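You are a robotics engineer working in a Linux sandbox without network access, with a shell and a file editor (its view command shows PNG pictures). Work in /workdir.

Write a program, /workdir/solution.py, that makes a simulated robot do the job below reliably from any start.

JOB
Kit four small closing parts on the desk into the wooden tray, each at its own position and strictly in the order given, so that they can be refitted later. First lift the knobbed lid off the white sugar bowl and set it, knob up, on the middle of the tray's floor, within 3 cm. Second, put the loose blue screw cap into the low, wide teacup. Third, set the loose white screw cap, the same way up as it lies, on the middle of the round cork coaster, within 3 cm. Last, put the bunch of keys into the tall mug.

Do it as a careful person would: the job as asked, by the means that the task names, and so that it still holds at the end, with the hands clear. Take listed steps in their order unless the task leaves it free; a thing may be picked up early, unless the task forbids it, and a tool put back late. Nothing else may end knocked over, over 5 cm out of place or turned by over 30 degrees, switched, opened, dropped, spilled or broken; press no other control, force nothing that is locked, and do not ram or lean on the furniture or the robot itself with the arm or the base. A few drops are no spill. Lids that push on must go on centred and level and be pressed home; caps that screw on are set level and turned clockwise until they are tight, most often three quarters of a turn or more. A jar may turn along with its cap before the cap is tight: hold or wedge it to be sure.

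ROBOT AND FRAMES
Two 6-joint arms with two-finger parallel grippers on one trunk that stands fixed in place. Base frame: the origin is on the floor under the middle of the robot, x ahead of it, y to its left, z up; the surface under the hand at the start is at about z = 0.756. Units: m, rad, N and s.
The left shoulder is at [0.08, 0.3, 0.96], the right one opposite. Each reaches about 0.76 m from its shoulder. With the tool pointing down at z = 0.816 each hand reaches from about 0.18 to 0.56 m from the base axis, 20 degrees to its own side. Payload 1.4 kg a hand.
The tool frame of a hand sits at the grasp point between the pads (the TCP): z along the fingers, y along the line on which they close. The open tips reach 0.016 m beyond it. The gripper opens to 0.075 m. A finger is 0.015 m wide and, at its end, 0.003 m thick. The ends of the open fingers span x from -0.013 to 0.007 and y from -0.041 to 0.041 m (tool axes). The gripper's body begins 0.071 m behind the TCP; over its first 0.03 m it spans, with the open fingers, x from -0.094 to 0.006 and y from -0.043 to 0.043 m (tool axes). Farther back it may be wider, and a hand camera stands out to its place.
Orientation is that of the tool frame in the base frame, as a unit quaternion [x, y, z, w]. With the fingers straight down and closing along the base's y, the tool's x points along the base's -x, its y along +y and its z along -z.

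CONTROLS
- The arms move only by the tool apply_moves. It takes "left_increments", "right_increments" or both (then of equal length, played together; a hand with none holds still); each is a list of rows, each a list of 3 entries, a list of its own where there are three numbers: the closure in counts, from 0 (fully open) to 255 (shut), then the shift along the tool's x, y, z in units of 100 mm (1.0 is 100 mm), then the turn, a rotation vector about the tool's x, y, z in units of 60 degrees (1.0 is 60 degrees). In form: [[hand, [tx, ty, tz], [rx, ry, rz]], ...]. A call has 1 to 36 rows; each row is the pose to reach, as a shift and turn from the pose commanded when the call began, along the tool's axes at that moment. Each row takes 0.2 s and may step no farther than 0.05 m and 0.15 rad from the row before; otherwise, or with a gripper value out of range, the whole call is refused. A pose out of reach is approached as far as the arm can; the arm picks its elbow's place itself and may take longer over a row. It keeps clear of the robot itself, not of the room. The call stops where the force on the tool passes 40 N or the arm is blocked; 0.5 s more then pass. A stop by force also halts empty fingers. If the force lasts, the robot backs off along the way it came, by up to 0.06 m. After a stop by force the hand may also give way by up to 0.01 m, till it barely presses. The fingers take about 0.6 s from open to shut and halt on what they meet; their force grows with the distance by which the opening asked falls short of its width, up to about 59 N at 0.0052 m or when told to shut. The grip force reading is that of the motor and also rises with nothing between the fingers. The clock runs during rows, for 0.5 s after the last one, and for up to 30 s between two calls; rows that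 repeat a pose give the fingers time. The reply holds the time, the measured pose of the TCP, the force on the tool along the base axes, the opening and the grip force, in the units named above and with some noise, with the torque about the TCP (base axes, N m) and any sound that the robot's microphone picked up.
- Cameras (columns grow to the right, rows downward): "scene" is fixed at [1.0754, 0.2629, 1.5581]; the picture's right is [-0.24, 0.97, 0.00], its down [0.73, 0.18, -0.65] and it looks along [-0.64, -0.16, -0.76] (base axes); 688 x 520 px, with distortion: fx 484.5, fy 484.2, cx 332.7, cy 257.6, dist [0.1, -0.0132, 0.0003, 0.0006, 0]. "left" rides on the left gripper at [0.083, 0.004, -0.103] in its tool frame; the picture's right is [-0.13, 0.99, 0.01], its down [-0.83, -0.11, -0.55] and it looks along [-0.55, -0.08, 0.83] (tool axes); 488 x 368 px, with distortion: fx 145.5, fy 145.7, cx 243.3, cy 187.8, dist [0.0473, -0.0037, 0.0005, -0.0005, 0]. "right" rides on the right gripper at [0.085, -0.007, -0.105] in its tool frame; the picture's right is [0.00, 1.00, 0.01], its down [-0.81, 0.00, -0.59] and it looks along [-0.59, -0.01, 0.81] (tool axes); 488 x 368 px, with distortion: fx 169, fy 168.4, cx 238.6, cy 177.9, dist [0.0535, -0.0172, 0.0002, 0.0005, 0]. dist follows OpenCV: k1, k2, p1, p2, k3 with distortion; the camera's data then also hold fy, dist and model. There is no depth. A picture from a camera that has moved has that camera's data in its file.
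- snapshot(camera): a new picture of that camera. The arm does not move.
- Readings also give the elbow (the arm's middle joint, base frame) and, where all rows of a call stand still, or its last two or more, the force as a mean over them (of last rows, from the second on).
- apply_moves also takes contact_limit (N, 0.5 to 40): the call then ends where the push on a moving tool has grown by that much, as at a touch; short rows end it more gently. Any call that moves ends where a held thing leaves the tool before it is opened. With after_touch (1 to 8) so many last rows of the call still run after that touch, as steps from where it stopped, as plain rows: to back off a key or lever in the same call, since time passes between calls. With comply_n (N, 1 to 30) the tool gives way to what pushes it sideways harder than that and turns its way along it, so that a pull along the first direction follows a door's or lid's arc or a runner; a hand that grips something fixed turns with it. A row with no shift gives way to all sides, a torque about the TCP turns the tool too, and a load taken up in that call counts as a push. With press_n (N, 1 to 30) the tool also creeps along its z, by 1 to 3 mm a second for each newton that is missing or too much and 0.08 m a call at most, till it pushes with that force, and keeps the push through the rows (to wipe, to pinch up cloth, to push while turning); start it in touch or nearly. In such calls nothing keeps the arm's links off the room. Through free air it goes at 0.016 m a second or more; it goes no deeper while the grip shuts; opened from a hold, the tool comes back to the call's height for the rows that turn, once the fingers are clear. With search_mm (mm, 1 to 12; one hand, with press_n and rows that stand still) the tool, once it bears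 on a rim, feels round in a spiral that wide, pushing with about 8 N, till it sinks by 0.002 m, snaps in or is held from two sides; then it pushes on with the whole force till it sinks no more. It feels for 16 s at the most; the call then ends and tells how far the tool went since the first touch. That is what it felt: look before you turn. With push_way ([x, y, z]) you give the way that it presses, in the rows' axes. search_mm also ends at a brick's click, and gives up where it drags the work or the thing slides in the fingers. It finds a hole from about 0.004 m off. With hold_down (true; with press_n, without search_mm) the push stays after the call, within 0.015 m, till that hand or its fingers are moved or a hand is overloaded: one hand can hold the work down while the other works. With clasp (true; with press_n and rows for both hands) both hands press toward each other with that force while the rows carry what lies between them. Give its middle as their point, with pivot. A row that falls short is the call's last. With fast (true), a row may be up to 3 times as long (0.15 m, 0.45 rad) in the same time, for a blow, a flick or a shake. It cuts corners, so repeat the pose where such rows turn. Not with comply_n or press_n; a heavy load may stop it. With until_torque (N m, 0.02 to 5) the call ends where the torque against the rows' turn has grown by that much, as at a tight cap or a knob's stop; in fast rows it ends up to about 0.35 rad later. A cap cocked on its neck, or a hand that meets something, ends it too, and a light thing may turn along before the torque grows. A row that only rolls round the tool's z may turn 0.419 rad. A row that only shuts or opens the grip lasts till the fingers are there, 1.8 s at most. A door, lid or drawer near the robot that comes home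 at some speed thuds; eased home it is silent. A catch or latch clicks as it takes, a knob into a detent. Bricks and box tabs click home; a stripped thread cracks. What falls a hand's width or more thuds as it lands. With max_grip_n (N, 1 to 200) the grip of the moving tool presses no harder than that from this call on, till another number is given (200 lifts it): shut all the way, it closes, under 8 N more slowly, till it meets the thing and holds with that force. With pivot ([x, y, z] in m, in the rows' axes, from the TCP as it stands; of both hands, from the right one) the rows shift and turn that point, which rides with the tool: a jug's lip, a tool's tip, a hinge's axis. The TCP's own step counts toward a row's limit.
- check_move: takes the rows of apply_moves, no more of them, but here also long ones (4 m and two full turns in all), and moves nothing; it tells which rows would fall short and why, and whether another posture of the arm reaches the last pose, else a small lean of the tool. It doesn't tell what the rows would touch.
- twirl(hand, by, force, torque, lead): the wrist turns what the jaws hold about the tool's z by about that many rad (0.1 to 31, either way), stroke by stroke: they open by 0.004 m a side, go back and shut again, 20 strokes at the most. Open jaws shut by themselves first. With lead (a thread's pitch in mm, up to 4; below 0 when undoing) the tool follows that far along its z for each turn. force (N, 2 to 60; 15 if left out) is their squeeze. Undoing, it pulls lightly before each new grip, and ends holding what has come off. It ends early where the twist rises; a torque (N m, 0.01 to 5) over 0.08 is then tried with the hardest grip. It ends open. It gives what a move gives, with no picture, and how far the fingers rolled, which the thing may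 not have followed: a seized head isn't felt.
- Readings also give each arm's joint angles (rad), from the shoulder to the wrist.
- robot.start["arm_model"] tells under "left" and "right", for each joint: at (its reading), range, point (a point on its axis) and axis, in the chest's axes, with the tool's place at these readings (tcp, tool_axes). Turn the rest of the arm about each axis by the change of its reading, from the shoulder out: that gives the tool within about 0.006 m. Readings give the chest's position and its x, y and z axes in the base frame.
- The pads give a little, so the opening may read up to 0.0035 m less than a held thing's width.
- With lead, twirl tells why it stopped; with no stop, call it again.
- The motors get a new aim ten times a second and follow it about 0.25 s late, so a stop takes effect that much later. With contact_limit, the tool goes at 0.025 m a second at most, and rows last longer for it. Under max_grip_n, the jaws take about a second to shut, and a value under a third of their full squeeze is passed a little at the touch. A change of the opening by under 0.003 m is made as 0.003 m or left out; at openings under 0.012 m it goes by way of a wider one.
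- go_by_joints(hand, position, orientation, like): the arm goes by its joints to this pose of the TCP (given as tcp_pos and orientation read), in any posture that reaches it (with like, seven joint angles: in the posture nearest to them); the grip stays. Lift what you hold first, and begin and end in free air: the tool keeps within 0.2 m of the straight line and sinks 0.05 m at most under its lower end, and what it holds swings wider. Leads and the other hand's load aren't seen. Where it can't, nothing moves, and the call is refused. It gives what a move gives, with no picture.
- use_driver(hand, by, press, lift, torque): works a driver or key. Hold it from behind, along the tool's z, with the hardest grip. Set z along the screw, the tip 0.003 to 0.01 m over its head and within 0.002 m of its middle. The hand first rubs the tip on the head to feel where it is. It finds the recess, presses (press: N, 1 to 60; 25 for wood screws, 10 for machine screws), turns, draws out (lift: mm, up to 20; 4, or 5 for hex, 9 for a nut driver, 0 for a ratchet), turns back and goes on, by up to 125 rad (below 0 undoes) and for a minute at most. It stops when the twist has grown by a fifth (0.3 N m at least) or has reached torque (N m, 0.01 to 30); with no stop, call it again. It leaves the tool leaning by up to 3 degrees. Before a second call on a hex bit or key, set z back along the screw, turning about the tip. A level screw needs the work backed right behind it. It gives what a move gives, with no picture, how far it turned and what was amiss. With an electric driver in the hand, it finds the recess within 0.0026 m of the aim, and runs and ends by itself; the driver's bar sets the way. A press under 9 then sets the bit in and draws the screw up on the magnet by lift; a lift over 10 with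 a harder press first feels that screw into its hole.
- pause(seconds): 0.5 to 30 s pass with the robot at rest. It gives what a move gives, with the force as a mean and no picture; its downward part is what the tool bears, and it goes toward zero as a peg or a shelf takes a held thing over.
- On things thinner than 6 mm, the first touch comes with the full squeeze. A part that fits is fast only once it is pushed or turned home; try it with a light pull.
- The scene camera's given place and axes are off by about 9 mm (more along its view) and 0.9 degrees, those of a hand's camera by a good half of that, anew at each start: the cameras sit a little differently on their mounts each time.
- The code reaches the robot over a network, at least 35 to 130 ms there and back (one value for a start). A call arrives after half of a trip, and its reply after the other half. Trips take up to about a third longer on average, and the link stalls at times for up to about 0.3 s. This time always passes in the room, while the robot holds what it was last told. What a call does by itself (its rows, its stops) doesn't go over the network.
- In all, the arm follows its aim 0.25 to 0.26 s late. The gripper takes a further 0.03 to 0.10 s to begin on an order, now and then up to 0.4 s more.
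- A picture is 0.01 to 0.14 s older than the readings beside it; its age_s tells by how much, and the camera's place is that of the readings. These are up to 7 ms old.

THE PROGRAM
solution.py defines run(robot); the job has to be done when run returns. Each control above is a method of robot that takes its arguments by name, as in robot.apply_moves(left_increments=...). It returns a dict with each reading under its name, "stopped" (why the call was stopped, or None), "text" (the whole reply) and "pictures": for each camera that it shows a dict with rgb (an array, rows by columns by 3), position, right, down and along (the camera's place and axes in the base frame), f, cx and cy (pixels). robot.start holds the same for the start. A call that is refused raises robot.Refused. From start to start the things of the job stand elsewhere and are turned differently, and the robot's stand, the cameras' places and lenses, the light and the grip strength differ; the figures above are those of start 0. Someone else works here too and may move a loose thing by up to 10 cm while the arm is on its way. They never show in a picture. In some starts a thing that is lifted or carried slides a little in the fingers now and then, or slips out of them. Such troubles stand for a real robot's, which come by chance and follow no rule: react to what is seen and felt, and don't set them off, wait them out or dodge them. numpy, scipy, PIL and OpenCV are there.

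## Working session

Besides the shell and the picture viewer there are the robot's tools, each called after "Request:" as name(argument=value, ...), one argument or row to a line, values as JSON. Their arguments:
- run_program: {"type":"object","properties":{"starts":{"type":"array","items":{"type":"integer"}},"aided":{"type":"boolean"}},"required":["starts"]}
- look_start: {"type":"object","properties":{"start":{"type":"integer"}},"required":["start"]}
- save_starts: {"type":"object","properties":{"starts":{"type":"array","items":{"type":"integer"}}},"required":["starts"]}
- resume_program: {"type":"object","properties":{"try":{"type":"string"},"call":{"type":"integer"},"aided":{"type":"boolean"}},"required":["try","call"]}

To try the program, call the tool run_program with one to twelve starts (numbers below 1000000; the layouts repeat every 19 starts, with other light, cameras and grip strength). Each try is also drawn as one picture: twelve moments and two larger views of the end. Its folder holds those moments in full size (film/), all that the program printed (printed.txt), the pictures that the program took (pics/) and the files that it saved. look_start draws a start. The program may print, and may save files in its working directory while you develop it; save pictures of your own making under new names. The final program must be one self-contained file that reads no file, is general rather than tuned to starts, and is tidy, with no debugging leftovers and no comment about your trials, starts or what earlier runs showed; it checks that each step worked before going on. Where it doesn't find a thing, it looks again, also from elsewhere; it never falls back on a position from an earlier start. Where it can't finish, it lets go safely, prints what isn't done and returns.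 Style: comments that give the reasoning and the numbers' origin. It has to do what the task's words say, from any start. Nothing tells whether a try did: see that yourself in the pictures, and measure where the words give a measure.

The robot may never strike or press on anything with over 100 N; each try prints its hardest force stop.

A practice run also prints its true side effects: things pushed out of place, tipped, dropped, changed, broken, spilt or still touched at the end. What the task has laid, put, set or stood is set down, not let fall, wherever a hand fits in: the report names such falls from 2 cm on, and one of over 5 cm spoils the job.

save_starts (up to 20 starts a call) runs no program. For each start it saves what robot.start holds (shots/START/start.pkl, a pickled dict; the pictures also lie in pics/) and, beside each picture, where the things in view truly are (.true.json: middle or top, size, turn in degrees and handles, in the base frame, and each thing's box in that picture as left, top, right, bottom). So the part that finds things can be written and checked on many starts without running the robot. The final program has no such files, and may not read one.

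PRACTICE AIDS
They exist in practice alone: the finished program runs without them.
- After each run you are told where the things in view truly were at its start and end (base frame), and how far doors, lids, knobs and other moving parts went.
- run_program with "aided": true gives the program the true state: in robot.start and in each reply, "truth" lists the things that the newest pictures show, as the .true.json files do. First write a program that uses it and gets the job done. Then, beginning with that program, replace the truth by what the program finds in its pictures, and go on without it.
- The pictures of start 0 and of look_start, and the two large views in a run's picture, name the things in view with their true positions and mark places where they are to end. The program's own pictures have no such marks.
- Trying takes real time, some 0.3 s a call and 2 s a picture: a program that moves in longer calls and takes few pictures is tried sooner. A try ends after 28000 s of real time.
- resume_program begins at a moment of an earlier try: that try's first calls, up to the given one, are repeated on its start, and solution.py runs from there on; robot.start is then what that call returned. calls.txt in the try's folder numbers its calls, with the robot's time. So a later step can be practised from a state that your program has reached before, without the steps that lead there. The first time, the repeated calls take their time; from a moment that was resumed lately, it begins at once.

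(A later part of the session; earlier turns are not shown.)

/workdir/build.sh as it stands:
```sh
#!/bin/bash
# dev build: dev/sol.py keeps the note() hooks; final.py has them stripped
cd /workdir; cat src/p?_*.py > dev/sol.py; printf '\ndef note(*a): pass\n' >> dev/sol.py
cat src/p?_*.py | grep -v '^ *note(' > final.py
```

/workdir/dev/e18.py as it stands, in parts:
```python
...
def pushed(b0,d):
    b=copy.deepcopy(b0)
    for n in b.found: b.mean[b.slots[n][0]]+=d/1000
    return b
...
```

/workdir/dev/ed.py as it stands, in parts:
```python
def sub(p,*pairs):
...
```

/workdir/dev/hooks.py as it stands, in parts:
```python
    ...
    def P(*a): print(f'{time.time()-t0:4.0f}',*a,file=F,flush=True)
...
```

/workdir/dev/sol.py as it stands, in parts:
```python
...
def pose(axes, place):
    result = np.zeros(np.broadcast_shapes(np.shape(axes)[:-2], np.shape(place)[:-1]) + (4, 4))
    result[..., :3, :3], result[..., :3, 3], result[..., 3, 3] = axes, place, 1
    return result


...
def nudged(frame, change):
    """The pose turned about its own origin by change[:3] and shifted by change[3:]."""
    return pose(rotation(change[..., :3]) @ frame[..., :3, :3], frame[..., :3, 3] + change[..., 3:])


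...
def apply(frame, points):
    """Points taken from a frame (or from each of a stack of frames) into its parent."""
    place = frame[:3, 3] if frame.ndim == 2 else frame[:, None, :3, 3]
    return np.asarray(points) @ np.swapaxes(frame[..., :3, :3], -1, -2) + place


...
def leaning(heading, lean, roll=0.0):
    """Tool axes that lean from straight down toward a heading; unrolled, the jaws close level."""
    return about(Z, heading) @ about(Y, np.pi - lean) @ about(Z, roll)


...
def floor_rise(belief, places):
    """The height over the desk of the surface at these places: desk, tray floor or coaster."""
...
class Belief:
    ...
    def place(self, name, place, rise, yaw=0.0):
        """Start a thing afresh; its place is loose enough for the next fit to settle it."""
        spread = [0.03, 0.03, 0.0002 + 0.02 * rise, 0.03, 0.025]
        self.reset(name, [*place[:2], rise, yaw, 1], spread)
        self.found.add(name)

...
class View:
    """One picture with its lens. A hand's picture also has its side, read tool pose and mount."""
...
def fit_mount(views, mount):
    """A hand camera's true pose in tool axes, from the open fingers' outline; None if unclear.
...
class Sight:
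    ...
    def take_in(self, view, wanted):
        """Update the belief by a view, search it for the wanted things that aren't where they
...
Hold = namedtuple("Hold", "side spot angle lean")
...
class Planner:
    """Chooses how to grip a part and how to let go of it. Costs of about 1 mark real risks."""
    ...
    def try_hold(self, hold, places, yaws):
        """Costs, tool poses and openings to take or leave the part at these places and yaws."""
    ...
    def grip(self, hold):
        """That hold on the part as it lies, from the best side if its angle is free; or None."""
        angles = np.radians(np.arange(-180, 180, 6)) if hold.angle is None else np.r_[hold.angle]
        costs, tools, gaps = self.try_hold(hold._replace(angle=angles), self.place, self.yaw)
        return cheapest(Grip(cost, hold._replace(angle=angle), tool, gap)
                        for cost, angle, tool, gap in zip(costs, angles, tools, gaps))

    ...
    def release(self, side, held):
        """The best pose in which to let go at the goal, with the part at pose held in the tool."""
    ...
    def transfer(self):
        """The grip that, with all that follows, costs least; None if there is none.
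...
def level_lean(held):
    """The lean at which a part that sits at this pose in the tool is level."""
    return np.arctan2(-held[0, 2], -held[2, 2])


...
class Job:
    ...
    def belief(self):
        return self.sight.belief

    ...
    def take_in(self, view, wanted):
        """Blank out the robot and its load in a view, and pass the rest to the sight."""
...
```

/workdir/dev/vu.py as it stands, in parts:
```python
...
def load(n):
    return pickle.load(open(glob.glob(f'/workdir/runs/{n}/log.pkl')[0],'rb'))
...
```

```bash
cd /workdir && cat src/p7_job.py; cat dev/hooks.py dev/e19.py dev/ed.py dev/lg.sh
```

```text
# ------------------------------------------------------------------------------------- the job

ATTEMPTS = 8
WELL_PLACED = 0.026   # the task's 0.03, less what the pictures may be off
STEPS = {"lid": "the lid on the middle of the tray", "blue cap": "the blue cap into the teacup",
         "white cap": "the white cap on the coaster", "keys": "the keys into the mug"}

# held: the part's pose in the tool.    origin: the tool's pose when it took the part.
Load = namedtuple("Load", "name arm held gap origin")


class Job:
    def __init__(self, robot):
        self.robot = robot
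        self.arms = {side: Arm(robot, side) for side in SIDES}
        self.sight = Sight()
        self.load = None        # the part that is in a hand
        self.dropped_in = set()  # parts let go of inside their cups, where they hardly show

    @property
    def belief(self):
        return self.sight.belief

    # --- looking

    def snap(self, arm=None):
        camera = arm.side if arm else "scene"
        view = View(self.robot.snapshot(camera=camera)["pictures"][camera])
        if arm:
            view.side, view.tool = arm.side, view.given @ inv(arm.given_mount)
        return view

    def take_in(self, view, wanted):
        """Blank out the robot and its load in a view, and pass the rest to the sight."""
        if view.side:
            view.mount = self.arms[view.side].mount
        camera = view.camera(self.belief)
        for side, arm in self.arms.items():
            tool = self.belief.true_tool(side, view.tool if side == view.side else arm.read)
            blocks = ([apply(tool, part) for part in gripper_blocks(arm.gap)] if side == view.side
                      else arm.blocks(self.belief))
            if self.load and self.load.arm is arm:
                hull = PARTS[self.load.name].hull
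                corners = block(hull.min(0), hull.max(0) + 0.006 * Z)
                blocks.append(apply(tool @ self.load.held, corners))
            for corners in blocks:
                view.cover(camera, corners)
        note("before", self, view, wanted)
        seen = self.sight.take_in(view, set(wanted))
        note("view", self, view, wanted, seen)
        return seen

    def sees(self, arm, name):
        """Whether a thing shows. The hand's own picture best tells where it is from the hand."""
        seen = self.take_in(self.snap(), ())
        seen |= self.take_in(self.snap(arm), {name} - seen)
        return name in seen or name in self.take_in(self.snap(), {name})

    def look_down_on(self, arm, place, height, roll=0.0):
        """Bring a hand's camera over a place, or as near as the arm reaches."""
        heading = heading_to(arm.side, place)
        out = np.clip(norm(place[:2] - ARM_AXIS[arm.side][:2]), 0.3, 0.56)
        level = self.belief["desk"][0] + height
        tcp = ARM_AXIS[arm.side] * [1, 1, 0] + about(Z, heading) @ [out, 0, level]
        tools = pose(leaning(heading, np.radians(np.arange(5, 61, 5)), roll), tcp)
        self.travel(arm, tools[np.minimum(solve_arm(arm.side, tools)[1], 0.015).argmax()])

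    def calibrate(self, arm):
        """Views of the tray at three rolls give the camera's seat and the joints' errors."""
        middle = self.belief["tray"][:2]
        place = middle + 0.16 * unit(ARM_AXIS[arm.side][:2] - middle)
        arm.set_jaws(FULL_GAP)
        views = []
        for roll in np.radians([-55, 55, 0, -30, 30]):
            self.look_down_on(arm, place, 0.2, roll)
            views.append(self.snap(arm))
            if len(views) >= 3 and (mount := fit_mount(views, arm.given_mount)) is not None:
                arm.mount = mount
                break
        else:
            self.belief.loosen(arm.side + " seat", [0.005] * 6)
        note("mount", arm)
        for view in views:
            self.take_in(view, ())
        arm.calibrated = True

    def search(self, names):
        """Look for things by the scene camera, then from over each half of the tray and of the
        desk before it, until all have shown. Gives those that haven't."""
        everything = set(SHAPES) - self.dropped_in | set(names)
        missing = set(names) - self.take_in(self.snap(), everything)
        if "tray" not in self.belief.found:
            raise Setback("the tray isn't in sight")
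        for spot in tray_places(self.belief, (0, -0.2, 0.2, 0.13, -0.13), (0.22, 0.22, 0.22, 0, 0)):
            if missing:
                arm = self.nearest_arm(spot)
                self.make_ready(arm)
                arm.set_jaws(FULL_GAP)
                self.look_down_on(arm, spot, 0.14)
                missing -= self.take_in(self.snap(arm), missing)
        return missing

    def shows_in_cup(self, name):
        """Look into a part's cup by the scene camera and, failing that, from above it."""
        cup = PARTS[name].goal
        view = self.snap()
        if cup in self.take_in(view, {cup}) and lies_in_cup(self.belief, view, name, cup):
            return True
        place = thing_pose(self.belief, cup)[:3, 3]
        arm = self.nearest_arm(place)
        self.make_ready(arm)
        # Rolled a quarter turn, the camera rides beside the fingers instead of behind them.
        beside = about(Z, heading_to(arm.side, place)) @ [0.04, -0.05, 0]
        self.look_down_on(arm, place + beside, 0.2, np.pi / 2)
        view = self.snap(arm)
        return cup in self.take_in(view, {cup}) and lies_in_cup(self.belief, view, name, cup)

    # --- moving about

    def nearest_arm(self, place):
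        return self.arms[min(SIDES, key=lambda side: norm(place[:2] - ARM_AXIS[side][:2]))]

    def true_tool(self, arm):
        return self.belief.true_tool(arm.side, arm.read)

    def travel(self, arm, tool):
        points = np.vstack(hand_points(max(arm.gap, arm.opening), arm.mount))
        if self.load and self.load.arm is arm:
            points = np.vstack([points, apply(self.load.held, PARTS[self.load.name].hull)])
        obstacles = Obstacles(self.belief)
        # Where an end of the way is tight itself, the way can be no roomier.
        need = max(obstacles.clearance(np.array([self.true_tool(arm), tool]), points).min(), 0.006)

        def is_clear(poses):
            return obstacles.clearance(self.belief.true_tool(arm.side, poses), points).min() >= need

        end = self.belief.read_tool(arm.side, tool)
        arm.travel(lowest_clear_way(arm.side, arm.read, end, is_clear))

    def park(self, arm):
        """Draw the hand back, high over the desk and out of the scene camera's way."""
        rest = pose(leaning(0, np.radians(15)), ARM_AXIS[arm.side] + [0.22, 0, 0.06])
        if spread_of(arm.read, rest) > 0.03:
            up = shifted(arm.read, max(self.belief["desk"][0] + 0.2 - arm.read[2, 3], 0) * Z)
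            arm.travel(joint_way(arm.side, arm.read, up) + joint_way(arm.side, up, rest))

    def park_all(self, but=None):
        for arm in self.arms.values():
            if arm is not but:
                self.park(arm)

    def make_ready(self, arm):
        self.park_all(but=arm)
        if not arm.calibrated:
            self.calibrate(arm)

    # --- handling the parts

    def hover_over(self, name):
        """Bring a hand over the part until its picture confirms the plan: a grip and a stopover."""
        hull = PARTS[name].hull
        for _ in range(5):
            planner = Planner(self.belief, name, self.arms)
            transfer = planner.transfer()
            if transfer is None:
                raise Setback(f"no hand can take the {name} to the {PARTS[name].goal}")
            _, grip, stopover = transfer
            note("grip", name, grip._replace(cost=transfer.cost), stopover)
            arm = self.arms[grip.hold.side]
            self.make_ready(arm)
            arm.opening = LOOK_GAP
            self.travel(arm, shifted(grip.tool, HOVER * Z))
            if not self.sees(arm, name):
                raise Setback(f"the {name} went out of sight")
            now = Planner(self.belief, name, self.arms)
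            if abs(apply(now.thing, hull) - apply(planner.thing, hull)).max() < 0.012:
                if grip := now.grip(grip.hold):
                    return grip, stopover
        raise Setback(f"the {name} didn't stay in place")

    def pick_up(self, name, grip):
        part, arm = PARTS[name], self.arms[grip.hold.side]
        arm.opening = grip.gap
        if arm.lower_to(self.belief.read_tool(arm.side, grip.tool)) > 0.007:
            raise Setback(f"the fingers met something over the {name}")
        note("down", self, arm, name)
        arm.set_jaws(0, 3, max_grip_n=part.force)
        if not 0.5 * part.width < arm.gap < part.width + 0.005:
            raise Setback(f"the fingers missed the {name}")
        held = inv(self.true_tool(arm)) @ thing_pose(self.belief, name)
        held[1, 3] -= apply(held, [*grip.hold.spot, np.mean(part.band)])[1]   # the jaws centre it
        self.load = Load(name, arm, held, arm.gap, grip.tool)
        self.belief.found.discard(name)
        arm.rise(HOVER)
        self.check_load()

    def check_load(self):
        if self.load.arm.gap < 0.4 * self.load.gap:
            raise Setback(f"the {self.load.name} slipped out")

    def deliver(self):
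        """Carry the load over its goal, and let go once pictures from there confirm the goal."""
        name, arm, held, *_ = self.load
        goal = PARTS[name].goal
        seen_from = None
        for _ in range(5):
            release = Planner(self.belief, name, self.arms).release(arm.side, held)
            note("release", name, release)
            if release is None:
                self.set_aside(self.load.origin)
                raise Setback(f"the {goal} is out of the {arm.side} hand's reach")
            hover = shifted(release.tool, release.hover * Z)
            if seen_from is not None and spread_of(hover, seen_from) < 0.025:
                return self.let_go(release.tool, release.hover, goal in CUPS)
            self.travel(arm, hover)
            self.check_load()
            seen_from = hover if self.sees(arm, goal) else None
            if seen_from is None:
                self.park(arm)
                if not self.sees(arm, goal):
                    raise Setback(f"the {goal} went out of sight")
        raise Setback(f"the {goal} didn't stay in place")

    def set_aside(self, tool):
        """Set the load down short of its goal."""
        self.travel(self.load.arm, shifted(tool, HOVER * Z))
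        self.check_load()
        self.let_go(tool, HOVER, False)

    def let_go(self, tool, way_up, in_cup):
        name, arm, held, gap, _ = self.load
        # On a flat goal, aim a little low: the soft arm then sets the part down with a light touch.
        aim = shifted(tool, 0 if in_cup else -0.001 * Z)
        short = arm.lower_to(self.belief.read_tool(arm.side, aim))
        self.check_load()
        if short > 0.015:
            raise Setback(f"the {name} met something on the way down")
        note("down", self, arm, name)
        for _ in range(4):
            arm.set_jaws(gap + 0.002 + LET_GO, 3)   # the pads give by about 0.002
            if not in_cup or arm.gap > arm.opening - 0.0015:
                break
            # The fingers are wedged against the cup and would lift it: open them higher up.
            arm.set_jaws(gap - 0.002, 3)
            arm.rise(0.008)
        self.load = None
        if in_cup:
            self.dropped_in.add(name)
        else:
            thing = self.true_tool(arm) @ held
            self.belief.place(name, thing[:3, 3], float(floor_rise(self.belief, thing[:3, 3])),
                              np.arctan2(thing[1, 0], thing[0, 0]))
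        note("down", self, arm, name)
        arm.rise(way_up)

    def recover(self):
        """After a setback: free the fingers unless they still hold their part, and back off."""
        if self.load and self.load.arm.gap < 0.4 * self.load.gap:
            self.load = None
        for arm in self.arms.values():
            if arm.opening == 0 and not self.load:
                arm.set_jaws(arm.gap + 0.012)
            if arm.read[2, 3] < self.belief["desk"][0] + 0.15:
                arm.rise(HOVER)

    def is_in_place(self, name):
        """Whether, with the hands drawn back, the pictures show this step done."""
        self.park_all()
        goal = PARTS[name].goal
        if name in self.dropped_in and self.shows_in_cup(name):
            return True
        missing = self.search({name, goal})
        # A cup's wall can hide a part: one that was let go of there and is nowhere else is inside.
        hidden = missing == {name} and goal in CUPS
        if hidden and (name in self.dropped_in or self.shows_in_cup(name)):
            off = 0
        elif missing:
            raise Setback(f"the {' and the '.join(missing)} can't be found")
        else:
            off = norm(self.belief[name][:2] - self.belief[goal][:2])
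        note("off", name, off)
        if goal in CUPS and off < SHAPES[goal].rim[0]:
            self.belief.found.discard(name)
            self.dropped_in.add(name)
            return True
        self.dropped_in.discard(name)
        return off < WELL_PLACED

    def advance(self, name):
        """True if the part is in its place. If not, take it there or to a stopover."""
        stopover = None
        if not self.load:
            if self.is_in_place(name):
                return True
            grip, stopover = self.hover_over(name)
            self.pick_up(name, grip)
        if stopover is None:
            self.deliver()
        else:
            self.set_aside(stopover)
        return False

    def attempt(self, action, *arguments):
        """The action's result; on a setback, tell of it, back off and give False."""
        try:
            return action(*arguments)
        except Setback as setback:
            print(f"Setback: {setback}.")
        with contextlib.suppress(Setback):
            self.recover()
        return False

    def do_step(self, name):
        """Work on one part until it is seen in its place; False if the attempts run out."""
        if any(self.attempt(self.advance, name) for _ in range(ATTEMPTS)):
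            return True
        if self.load:
            self.attempt(self.set_aside, self.load.origin)
            return False
        return self.attempt(self.is_in_place, name)


def run(robot):
    job = Job(robot)
    # The order is strict, so a step that fails ends the job.
    done = list(itertools.takewhile(job.do_step, STEPS))
    # Later work or somebody else may have undone an earlier step.
    done = [name for name in done if name == "keys" or job.do_step(name)]
    job.attempt(job.park_all)
    undone = [text for name, text in STEPS.items() if name not in done]
    print("Not done: " + "; ".join(undone) + "." if undone else "All four parts are kitted.")
"""Development logging for sol.note."""
import sol,pickle,time,copy,numpy as np,cv2,os
from sol import *
def overlay(b,view,scale=2):
    im=cv2.resize(view.rgb,None,fx=scale,fy=scale,interpolation=cv2.INTER_CUBIC);cam=view.camera(b)
    cs,_=cv2.findContours(cv2.resize(view.covered,None,fx=scale,fy=scale),cv2.RETR_LIST,cv2.CHAIN_APPROX_SIMPLE);cv2.drawContours(im,cs,-1,(120,0,120),1)
    for n in b.found:
        F=thing_pose(b,n)
        P=np.vstack([e[0] for e in SHAPES[n].outline(apply(inv(F),cam[:3,3]))]) if SHAPES[n].outline else circle(.05,.006,24) if n=='coaster' else PARTS['keys'].hull
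        for p in view.project(cam,apply(F,P)): cv2.circle(im,tuple(((p+.5)*scale-.5).round().astype(int).tolist()),1,(0,255,0),-1)
    return im
def install(robot):
    F=open('log.txt','w');t0=time.time();count=[0];os.makedirs('views',exist_ok=True);truth=[robot.start.get('truth')]
    def P(*a): print(f'{time.time()-t0:4.0f}',*a,file=F,flush=True)
    mm=lambda v:(np.asarray(v)*1000).round(1).tolist()
    ang=lambda T:f'lean {np.degrees(np.arccos(np.clip(-T[2,2],-1,1))):.0f} head {np.degrees(np.arctan2(-T[0,1],T[1,1])):.0f} at {mm(T[:3,3])}'
    def note(k,*a):
        if k=='move':
            arm=a[0];r=arm.reply;truth[0]=r.get('truth')
            extra={k:v for k,v in r.items() if not k.startswith(('left','right','chest')) and k not in('text','pictures','truth','time_s') and v}
            P('   mv',arm.side[0],a[1],f"t{r['time_s']}",'at',mm(arm.read[:3,3]),'lag',mm(difference(arm.commanded,arm.read)),'gap',arm.gap,'F',r[arm.side+'_contact_force'],extra or '')
        elif k=='fit': pass
        elif k=='stage': P('  stage',mm(a[0]),mm(a[1]))
        elif k=='before':
            job,view,wanted=a;count[0]+=1;v=copy.copy(view);v.gradients=None;v.rgb=cv2.imencode('.png',view.rgb)[1];v.covered=cv2.imencode('.png',view.covered)[1]
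            pickle.dump((job.sight,v,wanted,truth[0]),open(f'views/{count[0]:02d}.pkl','wb'))
        elif k=='view':
            job,view,wanted,seen=a;b=job.belief
            P('VIEW',count[0],view.side or 'scene','miss',set(wanted)-seen or '','seen',''.join(sorted(n[:2]+' ' for n in seen)),'desk',mm(b['desk']),{n:mm(b[n][:3]) for n in wanted if n in seen} if len(wanted)<3 else '',('J',np.degrees(b[view.side+' joints']).round(1).tolist(),'play',mm(b[view.side+' play'])) if view.side else '')
        elif k=='mount': P('MOUNT',a[0].side,mm(difference(a[0].mount,a[0].given_mount)))
        elif k=='grip': g=a[1];P('GRIP',a[0],g and (g.hold.side,round(float(g.cost),2),round(np.degrees(g.hold.angle)),ang(g.tool),mm(g.gap)),'' if a[2] is None else 'STOP '+ang(a[2]))
        elif k=='release': g=a[1];P('RELEASE',a[0],g and (round(float(g.cost),2),ang(g.tool),mm(g.hover)))
        elif k=='down':
            job,arm,name=a;P('DOWN',name,ang(job.true_tool(arm)),'desk',mm(job.belief['desk']))
            if os.path.exists('/workdir/dev/SNAP'):
                v=job.snap(arm);v.mount=arm.mount;cv2.imwrite(f'views/{count[0]:02d}_{time.time()-t0:03.0f}.jpg',v.rgb[...,::-1])
        elif k=='round': 
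            if a[0]: P('  round',{n:(round(float(v[0]),2),mm(v[1][:3])) for n,v in a[0].items()})
        else: P(' ',k,*a)
    sol.note=note
def run(robot):
    install(robot);sol.run(robot)
def load_view(run,k):
    import glob
    s,v,w,tr=pickle.load(open(glob.glob(f'/workdir/runs/{run}/views/{k:02d}.pkl')[-1],'rb'))
    v.rgb=cv2.imdecode(v.rgb,-1);v.covered=cv2.imdecode(v.covered,-1);v.gradients=[gradient(v.rgb[...,1]),gradient(v.rgb[...,2])]
    return s,v,w,tr
import types,glob
from e18 import *
def replay(run,i,upto):
    d=pickle.load(open(f'/workdir/shots/{i}/start.pkl','rb'));job=Job(types.SimpleNamespace(start=d));V=[]
    for f in sorted(glob.glob(f'/workdir/runs/{run}/pics/*.png'))[3:3+upto]:
        p=json.load(open(f[:-3]+'json'));p['rgb']=cv2.imread(f)[...,::-1];v=View(p);s=f[:-4].split('_')[-1]
        if s!='scene': v.side,v.tool=s,v.given@inv(job.arms[s].given_mount)
        V.append(v)
    for s,a in job.arms.items():
        vs=[v for v in V if v.side==s][:3]
        if vs: a.mount=fit_mount(vs,a.given_mount)
    for k,v in enumerate(V): job.take_in(v,set(SHAPES) if k==0 else ())
    print([v.side for v in V]);return job.belief,job.arms
if __name__=='__main__':
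  b0,arms=replay('021_start116',116,6);print({s:(a.mount[:3,3]*1000).round() for s,a in arms.items()},b0['tray'][:2]*1000,b0['right arm']*1000,b0.found)
  pickle.dump((b0,{s:types.SimpleNamespace(read=a.read,mount=a.mount) for s,a in arms.items()}),open('/tmp/b116.pkl','wb'))
  for d in(0,4):
    b=pushed(b0,d);P=Planner(b,'lid',arms);o=[]
    for side in SIDES:
        for ln in(45,50,55,60,65):
            h=Hold(side,(0,0),None,np.radians(ln));t=P.try_hold(h,P.place,P.yaw)[1][0];r=P.release(side,inv(t)@P.thing);g=P.grip(h)
            o.append(f'{side[0]}{ln}:{g.cost if g else np.inf:.1f}+{r.cost if r else np.inf:.1f}')
            if r and d==0: q,room=solve_arm(side,b.read_tool(side,r.tool));print(side,ln,q.round(2).tolist(),round(room*1000,1),round(np.degrees(np.arccos(-r.tool[2,2]))),(r.tool[:3,3]*1000).round())
    print(d,*o)
def sub(p,*pairs):
    import glob
    p=glob.glob(f'/workdir/src/{p}_*.py')[0];s=open(p).read()
    for a,b in pairs:
        if isinstance(a,tuple):
            assert s.count(a[0])==1,(p,a,s.count(a[0]))
            i=s.index(a[0]);j=s.index(a[1],i) if a[1] else len(s);s=s[:i]+b+s[j:]
        else:
            assert s.count(a)==1,(p,a,s.count(a))
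            s=s.replace(a,b)
    open(p,'w').write(s)
#!/bin/bash
# lg.sh run 'from-pattern' nlines [all]
f=$(ls -d /workdir/runs/$1 | tail -1)/log.txt
sed -n "/$2/,\$p" $f | ( [ -n "$4" ] && cat || grep -v -E ' mv .*\] $|stage [0-9]+\.|  round|  coaster' ) | sed -E "s/\('J'.*//; s/np.float64//; s/array//; s/([0-9]\.[0-9]{3})[0-9]+/\1/g; s/, /,/g; s/ +/ /g" | cut -c1-170 | head -$3
```

```bash
cd /workdir && ls runs/021_start116/pics/*.png | xargs -n1 basename | tr '\n' ' '; cat runs/021_start116/printed.txt; cat dev/e18.py; head -c 2500 runs/021_start116/calls.txt; sed -n 795,856p final.py
```

```text
000_left.png 000_right.png 000_scene.png 003_scene.png 007_right.png 010_right.png 012_right.png 015_scene.png 016_right.png 050_scene.png 053_scene.png 054_right.png 056_scene.png 057_right.png 059_scene.png 060_right.png 064_scene.png 065_scene.png 066_scene.png 067_scene.png 068_scene.png 069_scene.png 070_scene.png Setback: the tray is out of the right hand's reach.
Setback: no hand can take the lid to the tray.
Setback: no hand can take the lid to the tray.
Setback: no hand can take the lid to the tray.
Setback: no hand can take the lid to the tray.
Setback: no hand can take the lid to the tray.
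Setback: no hand can take the lid to the tray.
Setback: no hand can take the lid to the tray.
Not done: the lid on the middle of the tray; the blue cap into the teacup; the white cap on the coaster; the keys into the mug.
import types
from e2 import *
from hooks import load_view
def setup(run,k,i):
    s,v,w,tr=load_view(run,k);b0,arms=true_belief(i)
    for j in range(2,40):
        try: v=load_view(run,j)[1]
        except Exception: break
        if v.side: arms[v.side].mount=v.mount
    return s.belief,arms
def pushed(b0,d):
    b=copy.deepcopy(b0)
    for n in b.found: b.mean[b.slots[n][0]]+=d/1000
    return b
if __name__=='__main__':
  b0,arms=setup('028_start116',6,116);print({s:(a.mount[:3,3]*1000).round() for s,a in arms.items()},b0['tray'][:2]*1000,b0['right arm']*1000)
  for d in(0,4,8,12):
    b=pushed(b0,d);P=Planner(b,'lid',arms);o=[]
    for side in SIDES:
        for ln in(45,50,55,60,65):
            h=Hold(side,(0,0),None,np.radians(ln));t=P.try_hold(h,P.place,P.yaw)[1][0];r=P.release(side,inv(t)@P.thing);g=P.grip(h)
            o.append(f'{side[0]}{ln}:{g.cost if g else np.inf:.1f}+{r.cost if r else np.inf:.1f}')
    print(d,*o)
1 2.2 s apply_moves
2 4.4 s apply_moves
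3 4.5 s snapshot
4 13.0 s apply_moves
5 16.4 s apply_moves
6 16.5 s snapshot
7 20.8 s apply_moves
8 20.9 s snapshot
9 23.4 s apply_moves
10 23.5 s snapshot
11 26.7 s apply_moves
12 26.8 s snapshot
13 27.0 s snapshot
14 28.0 s apply_moves
15 28.8 s apply_moves
16 29.6 s apply_moves
17 30.4 s apply_moves
18 31.2 s apply_moves
19 32.0 s apply_moves
20 32.8 s apply_moves
21 33.6 s apply_moves
22 34.4 s apply_moves
23 35.3 s apply_moves
24 36.1 s apply_moves
25 38.1 s apply_moves
26 40.1 s apply_moves
27 41.1 s apply_moves
28 41.9 s apply_moves
29 42.7 s apply_moves
30 43.5 s apply_moves
31 44.4 s apply_moves
32 45.2 s apply_moves
33 46.0 s apply_moves
34 46.8 s apply_moves
35 47.6 s apply_moves
36 48.4 s apply_moves
37 49.2 s apply_moves
38 50.6 s apply_moves
39 52.6 s apply_moves
40 54.6 s apply_moves
41 58.8 s apply_moves
42 58.9 s snapshot
43 65.2 s apply_moves
44 65.3 s snapshot
45 65.4 s snapshot
46 67.6 s apply_moves
47 67.7 s snapshot
48 67.9 s snapshot
49 70.1 s apply_moves
50 70.2 s snapshot
51 70.4 s snapshot
52 72.8 s apply_moves
53 76.8 s apply_moves
54 76.9 s snapshot
55 77.8 s snapshot
56 78.8 s snapshot
57 79.7 s snapshot
58 80.7 s snapshot
59 81.6 s snapshot
60 82.5 s snapshot
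    """Rows and columns of the highest scores, at least that many cells apart."""
    rows, columns = np.nonzero((score == cv2.dilate(score, disc(apart))) & (score > 0))
    order = np.argsort(-score[rows, columns])[:count]
    return list(zip(rows[order], columns[order]))


def smooth_over(values, shown, cells):
    """A local mean of the values that are shown."""
    weight = shown.astype(np.float32)
    if values.ndim == 3:
        weight = np.dstack([weight] * values.shape[2])
    return (cv2.GaussianBlur(values * weight, (0, 0), cells)
            / (cv2.GaussianBlur(weight, (0, 0), cells) + 1e-6))


def find_tray(belief, view):
    """Place and yaw of the tray-sized rectangle that is most clearly yellower than all round it."""
    grid = Grid((0.6, 0), 0.65, 0.005)
    rgb, shown = view.from_above(belief, grid.at_height(belief["desk"][0] + 0.8 * TRAY_SIDE))
    red, green, blue = np.moveaxis(rgb.astype(np.float32), -1, 0)
    yellowness = np.where(red > green, (green - blue) / (green + blue + 20), -1)
    # By light and finish the desk has up to 0.15 and the wood from 0.1 on: try several levels.
    woods = [np.clip((yellowness - level) / 0.04, -1, 1) * shown
             for level in (0, 0.04, 0.08, 0.12, 0.16, 0.2, 0.25)]
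    places = Grid((0, 0), 0.32, grid.cell).places
    best = (0.3, None)
    for yaw in np.radians(np.arange(0, 180, 1.5)):
        beyond = (abs(places @ about(Z, yaw)[:2, :2]) - TRAY_HALF).max(-1)
        # The outline counts most, as crockery covers much of the inside.
        kernel = np.where(abs(beyond) < 0.03, -np.sign(beyond), 0.2 * (beyond < 0))
        kernel = (kernel / abs(kernel).sum()).astype(np.float32)
        for wood in woods:
            score = cv2.filter2D(wood, -1, kernel, borderType=cv2.BORDER_CONSTANT)
            cell = np.unravel_index(score.argmax(), score.shape)
            if score[cell] > best[0]:
                best = score[cell], (grid.places[cell], yaw)
    return best[1]


def blueness(rgb):
    """About 0.35 for the blue cap (down to 0.1 in a glare), -0.05 for china and -0.5 for wood."""
    red, _, blue = np.moveaxis(rgb.astype(float), -1, 0)
    return (blue - red) / (blue + red + 20)


def has_colour(name, rgb):
    """Whether a colour suits the inside of that thing's rim, under any cast of the light."""
    red, green, tint = rgb[..., 0], rgb[..., 1], blueness(rgb)
    if name == "blue cap":
        return (tint > 0.13) & (green > 1.15 * red)
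    least = -0.35 if name in CUPS else -0.2   # a cup's inside mirrors the wood
    return (tint > least) & (tint < 0.13) & (green > 0.72 * red) & (green > 45)


def rim_candidates(belief, view, name, rise):
    """Places where a circle like the thing's rim is brighter inside than outside."""
    radius, height = SHAPES[name].rim
    grid = Grid(belief["tray"], TRAY_HALF[0] + SEARCH_MARGIN, 0.002)
    rgb, shown = view.from_above(belief, grid.at_height(belief["desk"][0] + rise + height))
    slopes = gradient(rgb[..., 2], 1.0)
    slopes *= (shown / (norm(slopes, axis=-1) + 3))[..., None]
    places = Grid((0, 0), radius + 0.008, grid.cell).places
```

```bash
cd /workdir/dev && cat e13.py; nproc; (timeout 1500 python3 e13.py 0 2 > /tmp/e13_0.txt 2>&1 &) ; (timeout 1500 python3 e13.py 1 2 > /tmp/e13_1.txt 2>&1 &); sleep 1
```

```text
# scene perception on all saved starts; prints only the doubtful ones. args: part nparts [gain r,g,b]
import os
from e1 import *
cv2.setNumThreads(1)
gain=np.array(eval(sys.argv[3])) if len(sys.argv)>3 else 1
ids=sorted(map(int,os.listdir('/workdir/shots')))[int(sys.argv[1])::int(sys.argv[2])];S={}
for i in ids:
    d=pickle.load(open(f'/workdir/shots/{i}/start.pkl','rb'));tr=json.load(open(f'/workdir/shots/{i}/pics/000_scene.true.json'))['things']
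    N=[];sol.note=lambda *a:N.append(a);p=d['pictures']['scene'];p['rgb']=np.clip(p['rgb']*gain,0,255)
    import types
    job=Job(types.SimpleNamespace(start=d));v=View(p);seen=job.take_in(v,set(SHAPES));b=job.belief
    if 'tray' not in seen: print(i,'NO TRAY');continue
    T=truth(tr);miss=[]
    for n in set(SHAPES)-seen-{'bowl'}:
        if 'cap' in n:
            c=[t for t in T.get('cap',[]) if (tray_coordinates(b,t)[0]*tray_coordinates(b,T['teacup'][0])[0]>0)==(n=='blue cap')]
        else: c=T.get(n,[])
        if c and v.shows(v.project(v.given,circle(.025,.01,12)+c[0][:3])[None]).all(): miss.append(n)
    e=errors(b,tr);sc={a[0]:round(float(a[1]),2) for a in N if a[0] in('tray','coaster','keys') and a[0] in seen|set(miss)}
    for k,x in sc.items(): S.setdefault(k,[]).append(x)
    bad={k:x for k,x in e.items() if abs(x)>7}
    if miss or bad: print(i,f'L{i%19}',miss,bad,sc,flush=True)
print({k:sorted(x)[:5] for k,x in S.items()})
2
```

```bash
cd /workdir/dev && cat > e20.py <<'E'
import types,glob
from e18 import *
run,i='021_start116',116
d=pickle.load(open(f'/workdir/shots/{i}/start.pkl','rb'));job=Job(types.SimpleNamespace(start=d));V=[]
for f in sorted(glob.glob(f'/workdir/runs/{run}/pics/*.png'))[3:18]:
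    p=json.load(open(f[:-3]+'json'));p['rgb']=cv2.imread(f)[...,::-1];v=View(p);s=f[:-4].split('_')[-1]
    if s!='scene': v.side,v.tool=s,v.given@inv(job.arms[s].given_mount)
    V.append(v)
a=job.arms['right'];a.mount=fit_mount([v for v in V if v.side][:3],a.given_mount)
def park(s):
    rest = pose(leaning(0, np.radians(15)), ARM_AXIS[s] + [0.22, 0, 0.06]);setp(s,rest)
def setp(s,T):
    r=dict(job.arms[s].reply);r[s+'_orientation']=Rotation.from_matrix(T[:3,:3]).as_quat();r[s+'_tcp_pos']=T[:3,3];job.arms[s].reply=r
park('left');park('right')
for k,v in enumerate(V):
    if k==6: job.belief.place('lid',job.belief['lid'].copy(),0.);park('right')
    if k in(4,7,9,11): setp('right',V[k+1].tool)
    if k==13: park('right')
    w=set(SHAPES) if k in(0,6,13,14) else ({'lid'}-seen if k>4 and v.side else ())
    seen=job.take_in(v,w);b=job.belief
    t=Planner(b,'lid',job.arms).transfer() if k in(5,6,8,10,12,13) else 0
    print(k,v.side,sorted(seen),(b['lid']*1000).round(),(b['tray'][:2]*1000).round(),t and (round(t.cost,1),t.grip.hold.side,round(np.degrees(t.grip.hold.lean)),t.stopover is not None),flush=True)
E
python3 e20.py
```

```text
0 None ['blue cap', 'bowl', 'coaster', 'keys', 'lid', 'mug', 'teacup', 'tray', 'white cap'] [ 492.   72.   58.   -0. 1002.] [712. -27.] 0
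1 right ['blue cap', 'bowl', 'lid', 'mug', 'teacup', 'tray'] [ 488.   72.   58.   -0. 1001.] [707. -27.] 0
2 right ['blue cap', 'mug', 'teacup', 'tray'] [488.  73.  58.  -0. 998.] [705. -26.] 0
3 right ['bowl', 'lid', 'mug', 'teacup', 'tray', 'white cap'] [ 488.   73.   58.   -0. 1002.] [705. -26.] 0
4 None ['blue cap', 'bowl', 'lid', 'mug', 'teacup', 'tray', 'white cap'] [ 488.   73.   58.   -0. 1001.] [705. -26.] 0
5 right ['bowl', 'lid', 'mug', 'tray', 'white cap'] [485.  75.  58.   0. 999.] [701. -26.] (np.float64(2.9), 'right', 50, False)
6 None ['blue cap', 'bowl', 'coaster', 'keys', 'lid', 'mug', 'teacup', 'tray', 'white cap'] [482.  72.  58.  -0. 969.] [702. -26.] (np.float64(2.9), 'right', 50, False)
7 None ['blue cap', 'bowl', 'lid', 'mug', 'teacup', 'tray', 'white cap'] [482.  72.  58.  -0. 965.] [702. -26.] 0
8 right ['mug', 'tray'] [481.  71.  56.   0. 969.] [701. -26.] (np.float64(2.9), 'right', 50, False)
9 None ['blue cap', 'bowl', 'lid', 'mug', 'teacup', 'tray', 'white cap'] [481.  71.  56.   0. 967.] [701. -26.] 0
10 right ['mug', 'tray'] [481.  70.  56.   0. 967.] [701. -26.] (np.float64(2.9), 'right', 50, False)
11 None ['blue cap', 'bowl', 'lid', 'mug', 'teacup', 'tray', 'white cap'] [481.  70.  56.   0. 965.] [701. -26.] 0
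12 right ['bowl', 'mug', 'tray'] [481.  70.  56.   0. 967.] [701. -26.] (np.float64(2.9), 'right', 50, False)
13 None ['blue cap', 'bowl', 'coaster', 'keys', 'lid', 'mug', 'teacup', 'tray', 'white cap'] [481.  70.  56.   0. 965.] [701. -26.] (np.float64(2.9), 'right', 50, False)
14 None ['blue cap', 'bowl', 'coaster', 'keys', 'lid', 'mug', 'teacup', 'tray', 'white cap'] [481.  70.  56.   0. 964.] [701. -26.] 0
```

```bash
cd /workdir && python3 -c "
import cv2,numpy as np
R='runs/021_start116/pics/'
a=cv2.imread(R+'016_right.png');b=cv2.imread(R+'054_right.png')
cv2.imwrite('v/a.png',np.hstack([cv2.resize(x[60:330,90:400],None,fx=2,fy=2,interpolation=cv2.INTER_CUBIC) for x in (a,b)]))"; ls runs/021_start116; diff <(cat src_bak2/p5*) src/p5* | head -5; ls -la runs/021_start116/*.py 2>/dev/null
```

```text
calls.txt
film
film.png
pics
printed.txt
solution.py
26a27
> FAIR_COST = 3.0      # under this, carrying a part straight to its goal is good enough
33a35
> Transfer = namedtuple("Transfer", "cost grip stopover")
58,59c60,63
-rw-r--r-- 1 agent agent 89611 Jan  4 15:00 runs/021_start116/solution.py
```

View /workdir/v/a.png

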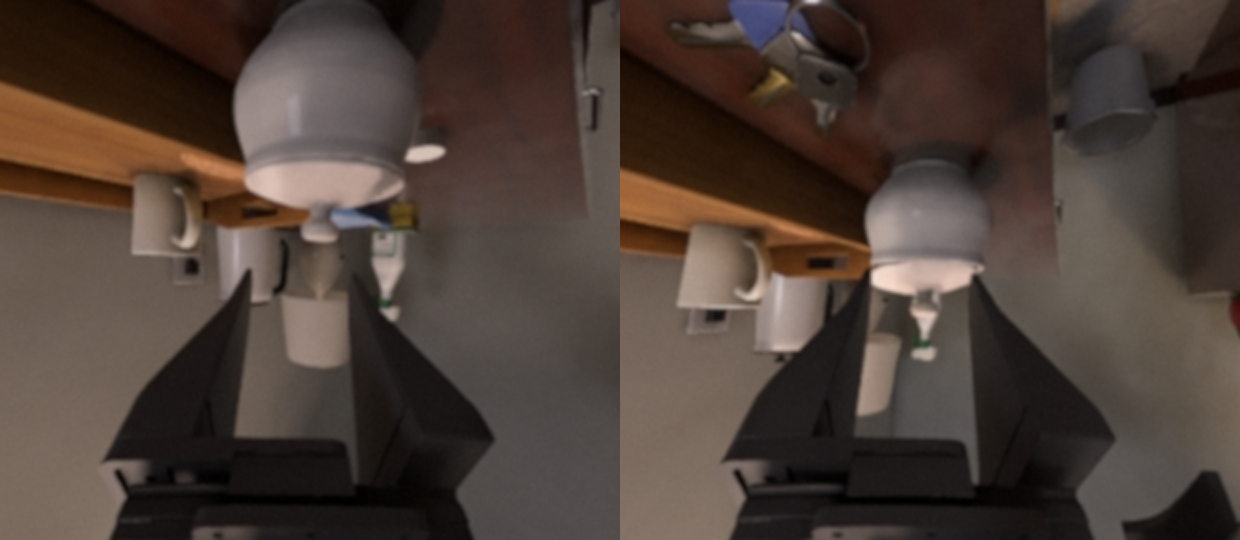

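```bash
cd /workdir/dev && cat > e21.py <<'E'
# how often a planned hold has no release once the grip and the belief are a little off
from e18 import *
import time
b0,arms=pickle.load(open('/tmp/b116.pkl','rb'));rng=np.random.default_rng(0)
for d in(0,5,10,15):
    b=pushed(b0,d);P=Planner(b,'lid',arms);o=[];t0=time.time()
    for side,ln in [('right',l) for l in(40,45,50,55,60)]+[('left',l) for l in(50,60)]:
        h=Hold(side,(0,0),None,np.radians(ln));t=P.try_hold(h,P.place,P.yaw)[1][0];c=[]
        for k in range(6):
            r=P.release(side,inv(nudged(t,rng.normal(size=6)*np.repeat([.015,.001],3)))@P.thing);c.append(r.cost if r else np.inf)
        o.append(f'{side[0]}{ln}:{np.median(c):.1f}/{max(c):.1f}')
    print(d,*o,round(time.time()-t0),flush=True)
E
python3 e21.py
python3 - <<'E'
from ed import sub
sub('p5',("""            turns, leans = np.arange(-60, 61, 7.5), np.degrees(level_lean(held)) + [-6, -3, 0, 3, 6]
""","""            turns = np.arange(-60, 61, 5)
            leans = np.degrees(level_lean(held)) + [-12, -8, -5, -2.5, 0, 2.5, 5, 8, 12]
"""))
E
../build.sh; python3 e21.py; cat /tmp/e13_*.txt
```

```text
0 r40:3.6/inf r45:2.7/3.0 r50:2.2/2.4 r55:2.7/8.4 r60:2.9/inf l50:inf/inf l60:4.4/7.7 5
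5 r40:inf/inf r45:3.1/3.2 r50:2.4/2.7 r55:2.1/5.2 r60:3.5/inf l50:inf/inf l60:6.1/inf 5
10 r40:inf/inf r45:inf/inf r50:2.5/inf r55:3.4/inf r60:inf/inf l50:inf/inf l60:inf/inf 4
15 r40:inf/inf r45:inf/inf r50:2.7/2.9 r55:2.3/inf r60:inf/inf l50:inf/inf l60:inf/inf 3
0 r40:3.4/4.0 r45:2.7/2.8 r50:2.2/2.3 r55:2.1/2.7 r60:3.1/3.7 l50:3.6/4.8 l60:3.7/7.7 12
5 r40:4.1/4.1 r45:2.9/3.0 r50:2.3/2.5 r55:2.0/2.0 r60:4.1/6.4 l50:8.6/inf l60:7.2/inf 12
10 r40:4.1/4.5 r45:3.2/3.2 r50:2.3/2.5 r55:2.0/2.2 r60:5.7/inf l50:inf/inf l60:inf/inf 11
15 r40:4.3/8.4 r45:3.3/3.4 r50:2.8/3.0 r55:2.1/2.4 r60:inf/inf l50:inf/inf l60:inf/inf 9
4 L4 ['keys'] {} {'tray': 0.76, 'coaster': 0.84, 'keys': 0.35}
13 L13 ['keys'] {} {'tray': 0.68, 'coaster': 0.93, 'keys': 0.0}
```

```bash
cd /workdir/dev && python3 - <<'E'
from ed import sub
sub('p7',("""            if abs(apply(now.thing, hull) - apply(planner.thing, hull)).max() < 0.012:
                if grip := now.grip(grip.hold):
                    return grip, stopover
""","""            moved = abs(apply(now.thing, hull) - apply(planner.thing, hull)).max()
            if moved < 0.012 and (grip := now.grip(grip.hold)):
                if stopover is not None or now.release(arm.side, inv(grip.tool) @ now.thing):
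                    return grip, stopover
"""),
("""            self.belief.place(name, thing[:3, 3], float(floor_rise(self.belief, thing[:3, 3])),
                              np.arctan2(thing[1, 0], thing[0, 0]))
""","""            self.belief.rest(name, thing[:3, 3] - self.belief["desk"] * Z,
                             np.arctan2(thing[1, 0], thing[0, 0]))
"""))
sub('p3',("""    def with_mean(self, mean):
""",'''    def rest(self, name, place, yaw=0.0):
        """Start a thing afresh on what lies under a place (x, y, rough height over the desk)."""
        if name == "lid" and place[2] > LID_SEAT / 2:
            self.place("lid", place, LID_SEAT)
            self.place("bowl", place, 0)
        else:
            self.place(name, place, float(floor_rise(self, place)), yaw)

    def with_mean(self, mean):
'''))
sub('p4',("""                numbers = fits[name][1]
                on_bowl = name == "lid" and numbers[2] > LID_SEAT / 2
                rise = LID_SEAT if on_bowl else float(floor_rise(fitted, numbers))
                fitted.place(name, numbers, rise)
                if on_bowl:
                    fitted.place("bowl", numbers, 0)
""","""                fitted.rest(name, fits[name][1])
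"""),("""            place, yaw = keys
            self.belief.place("keys", place, float(floor_rise(self.belief, place)), yaw)
""","""            self.belief.rest("keys", *keys)
"""))
E
sleep 420; cat /tmp/e13_*.txt; pgrep -f e13
```

```text
4 L4 ['keys'] {} {'tray': 0.76, 'coaster': 0.84, 'keys': 0.35}
20 L1 ['white cap'] {} {'tray': 0.63, 'coaster': 0.66, 'keys': 0.76}
28 L9 ['keys'] {} {'tray': 0.67, 'coaster': 0.92, 'keys': 0.0}
32 L13 ['keys'] {} {'tray': 0.7, 'coaster': 0.74, 'keys': 0.0}
84 L8 ['keys'] {} {'tray': 0.58, 'coaster': 0.96, 'keys': 0.47}
88 L12 ['coaster'] {} {'tray': 0.62, 'coaster': 0.41, 'keys': 0.78}
900 L7 ['keys'] {} {'tray': 0.57, 'coaster': 0.88, 'keys': 0.33}
902 L9 ['keys'] {} {'tray': 0.55, 'coaster': 0.93, 'keys': 0.0}
906 L13 ['keys'] {} {'tray': 0.58, 'coaster': 0.97, 'keys': 0.0}
918 L6 ['lid'] {} {'tray': 0.56, 'coaster': 0.83, 'keys': 0.77}
13 L13 ['keys'] {} {'tray': 0.68, 'coaster': 0.93, 'keys': 0.0}
45 L7 ['keys'] {} {'tray': 0.57, 'coaster': 0.9, 'keys': 0.3}
64 L7 ['keys'] {} {'tray': 0.48, 'coaster': 0.9, 'keys': 0.29}
66 L9 ['keys'] {} {'tray': 0.69, 'coaster': 0.89, 'keys': 0.0}
68 L11 ['white cap'] {} {'tray': 0.61, 'coaster': 0.89, 'keys': 0.77}
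70 L13 ['keys'] {} {'tray': 0.62, 'coaster': 0.81, 'keys': 0.0}
72 L15 ['coaster'] {} {'tray': 0.75, 'coaster': 0.43, 'keys': 0.74}
83 L7 ['keys'] {} {'tray': 0.69, 'coaster': 0.95, 'keys': 0.0}
901 L8 ['keys'] {} {'tray': 0.64, 'coaster': 0.81, 'keys': 0.38}
919 L7 ['keys'] {} {'tray': 0.68, 'coaster': 0.69, 'keys': 0.33}
921 L9 ['keys'] {} {'tray': 0.63, 'coaster': 0.76, 'keys': 0.28}
925 L13 ['keys'] {} {'tray': 0.66, 'coaster': 0.88, 'keys': 0.0}
7776
7778
7779
7780
```

```bash
cd /workdir; while pgrep -f e13.py >/dev/null; do sleep 5; done 2>/dev/null & sleep 200; tail -n +11 /tmp/e13_0.txt; tail -n +13 /tmp/e13_1.txt; ./build.sh; cat solution.py; kill %1
```

```text
1008 L1 ['blue cap'] {} {'tray': 0.57, 'coaster': 0.87, 'keys': 0.77}
{'tray': [0.47, 0.49, 0.51, 0.55, 0.55], 'coaster': [0.41, 0.56, 0.59, 0.59, 0.66], 'keys': [0.0, 0.0, 0.0, 0.0, 0.33]}
935 L4 ['keys'] {} {'tray': 0.69, 'coaster': 0.84, 'keys': 0.37}
{'tray': [0.4, 0.48, 0.49, 0.53, 0.55], 'coaster': [0.43, 0.51, 0.53, 0.69, 0.69], 'keys': [0.0, 0.0, 0.0, 0.0, 0.0]}
import sys
sys.path.insert(0,'/workdir/dev')
from hooks import run
```

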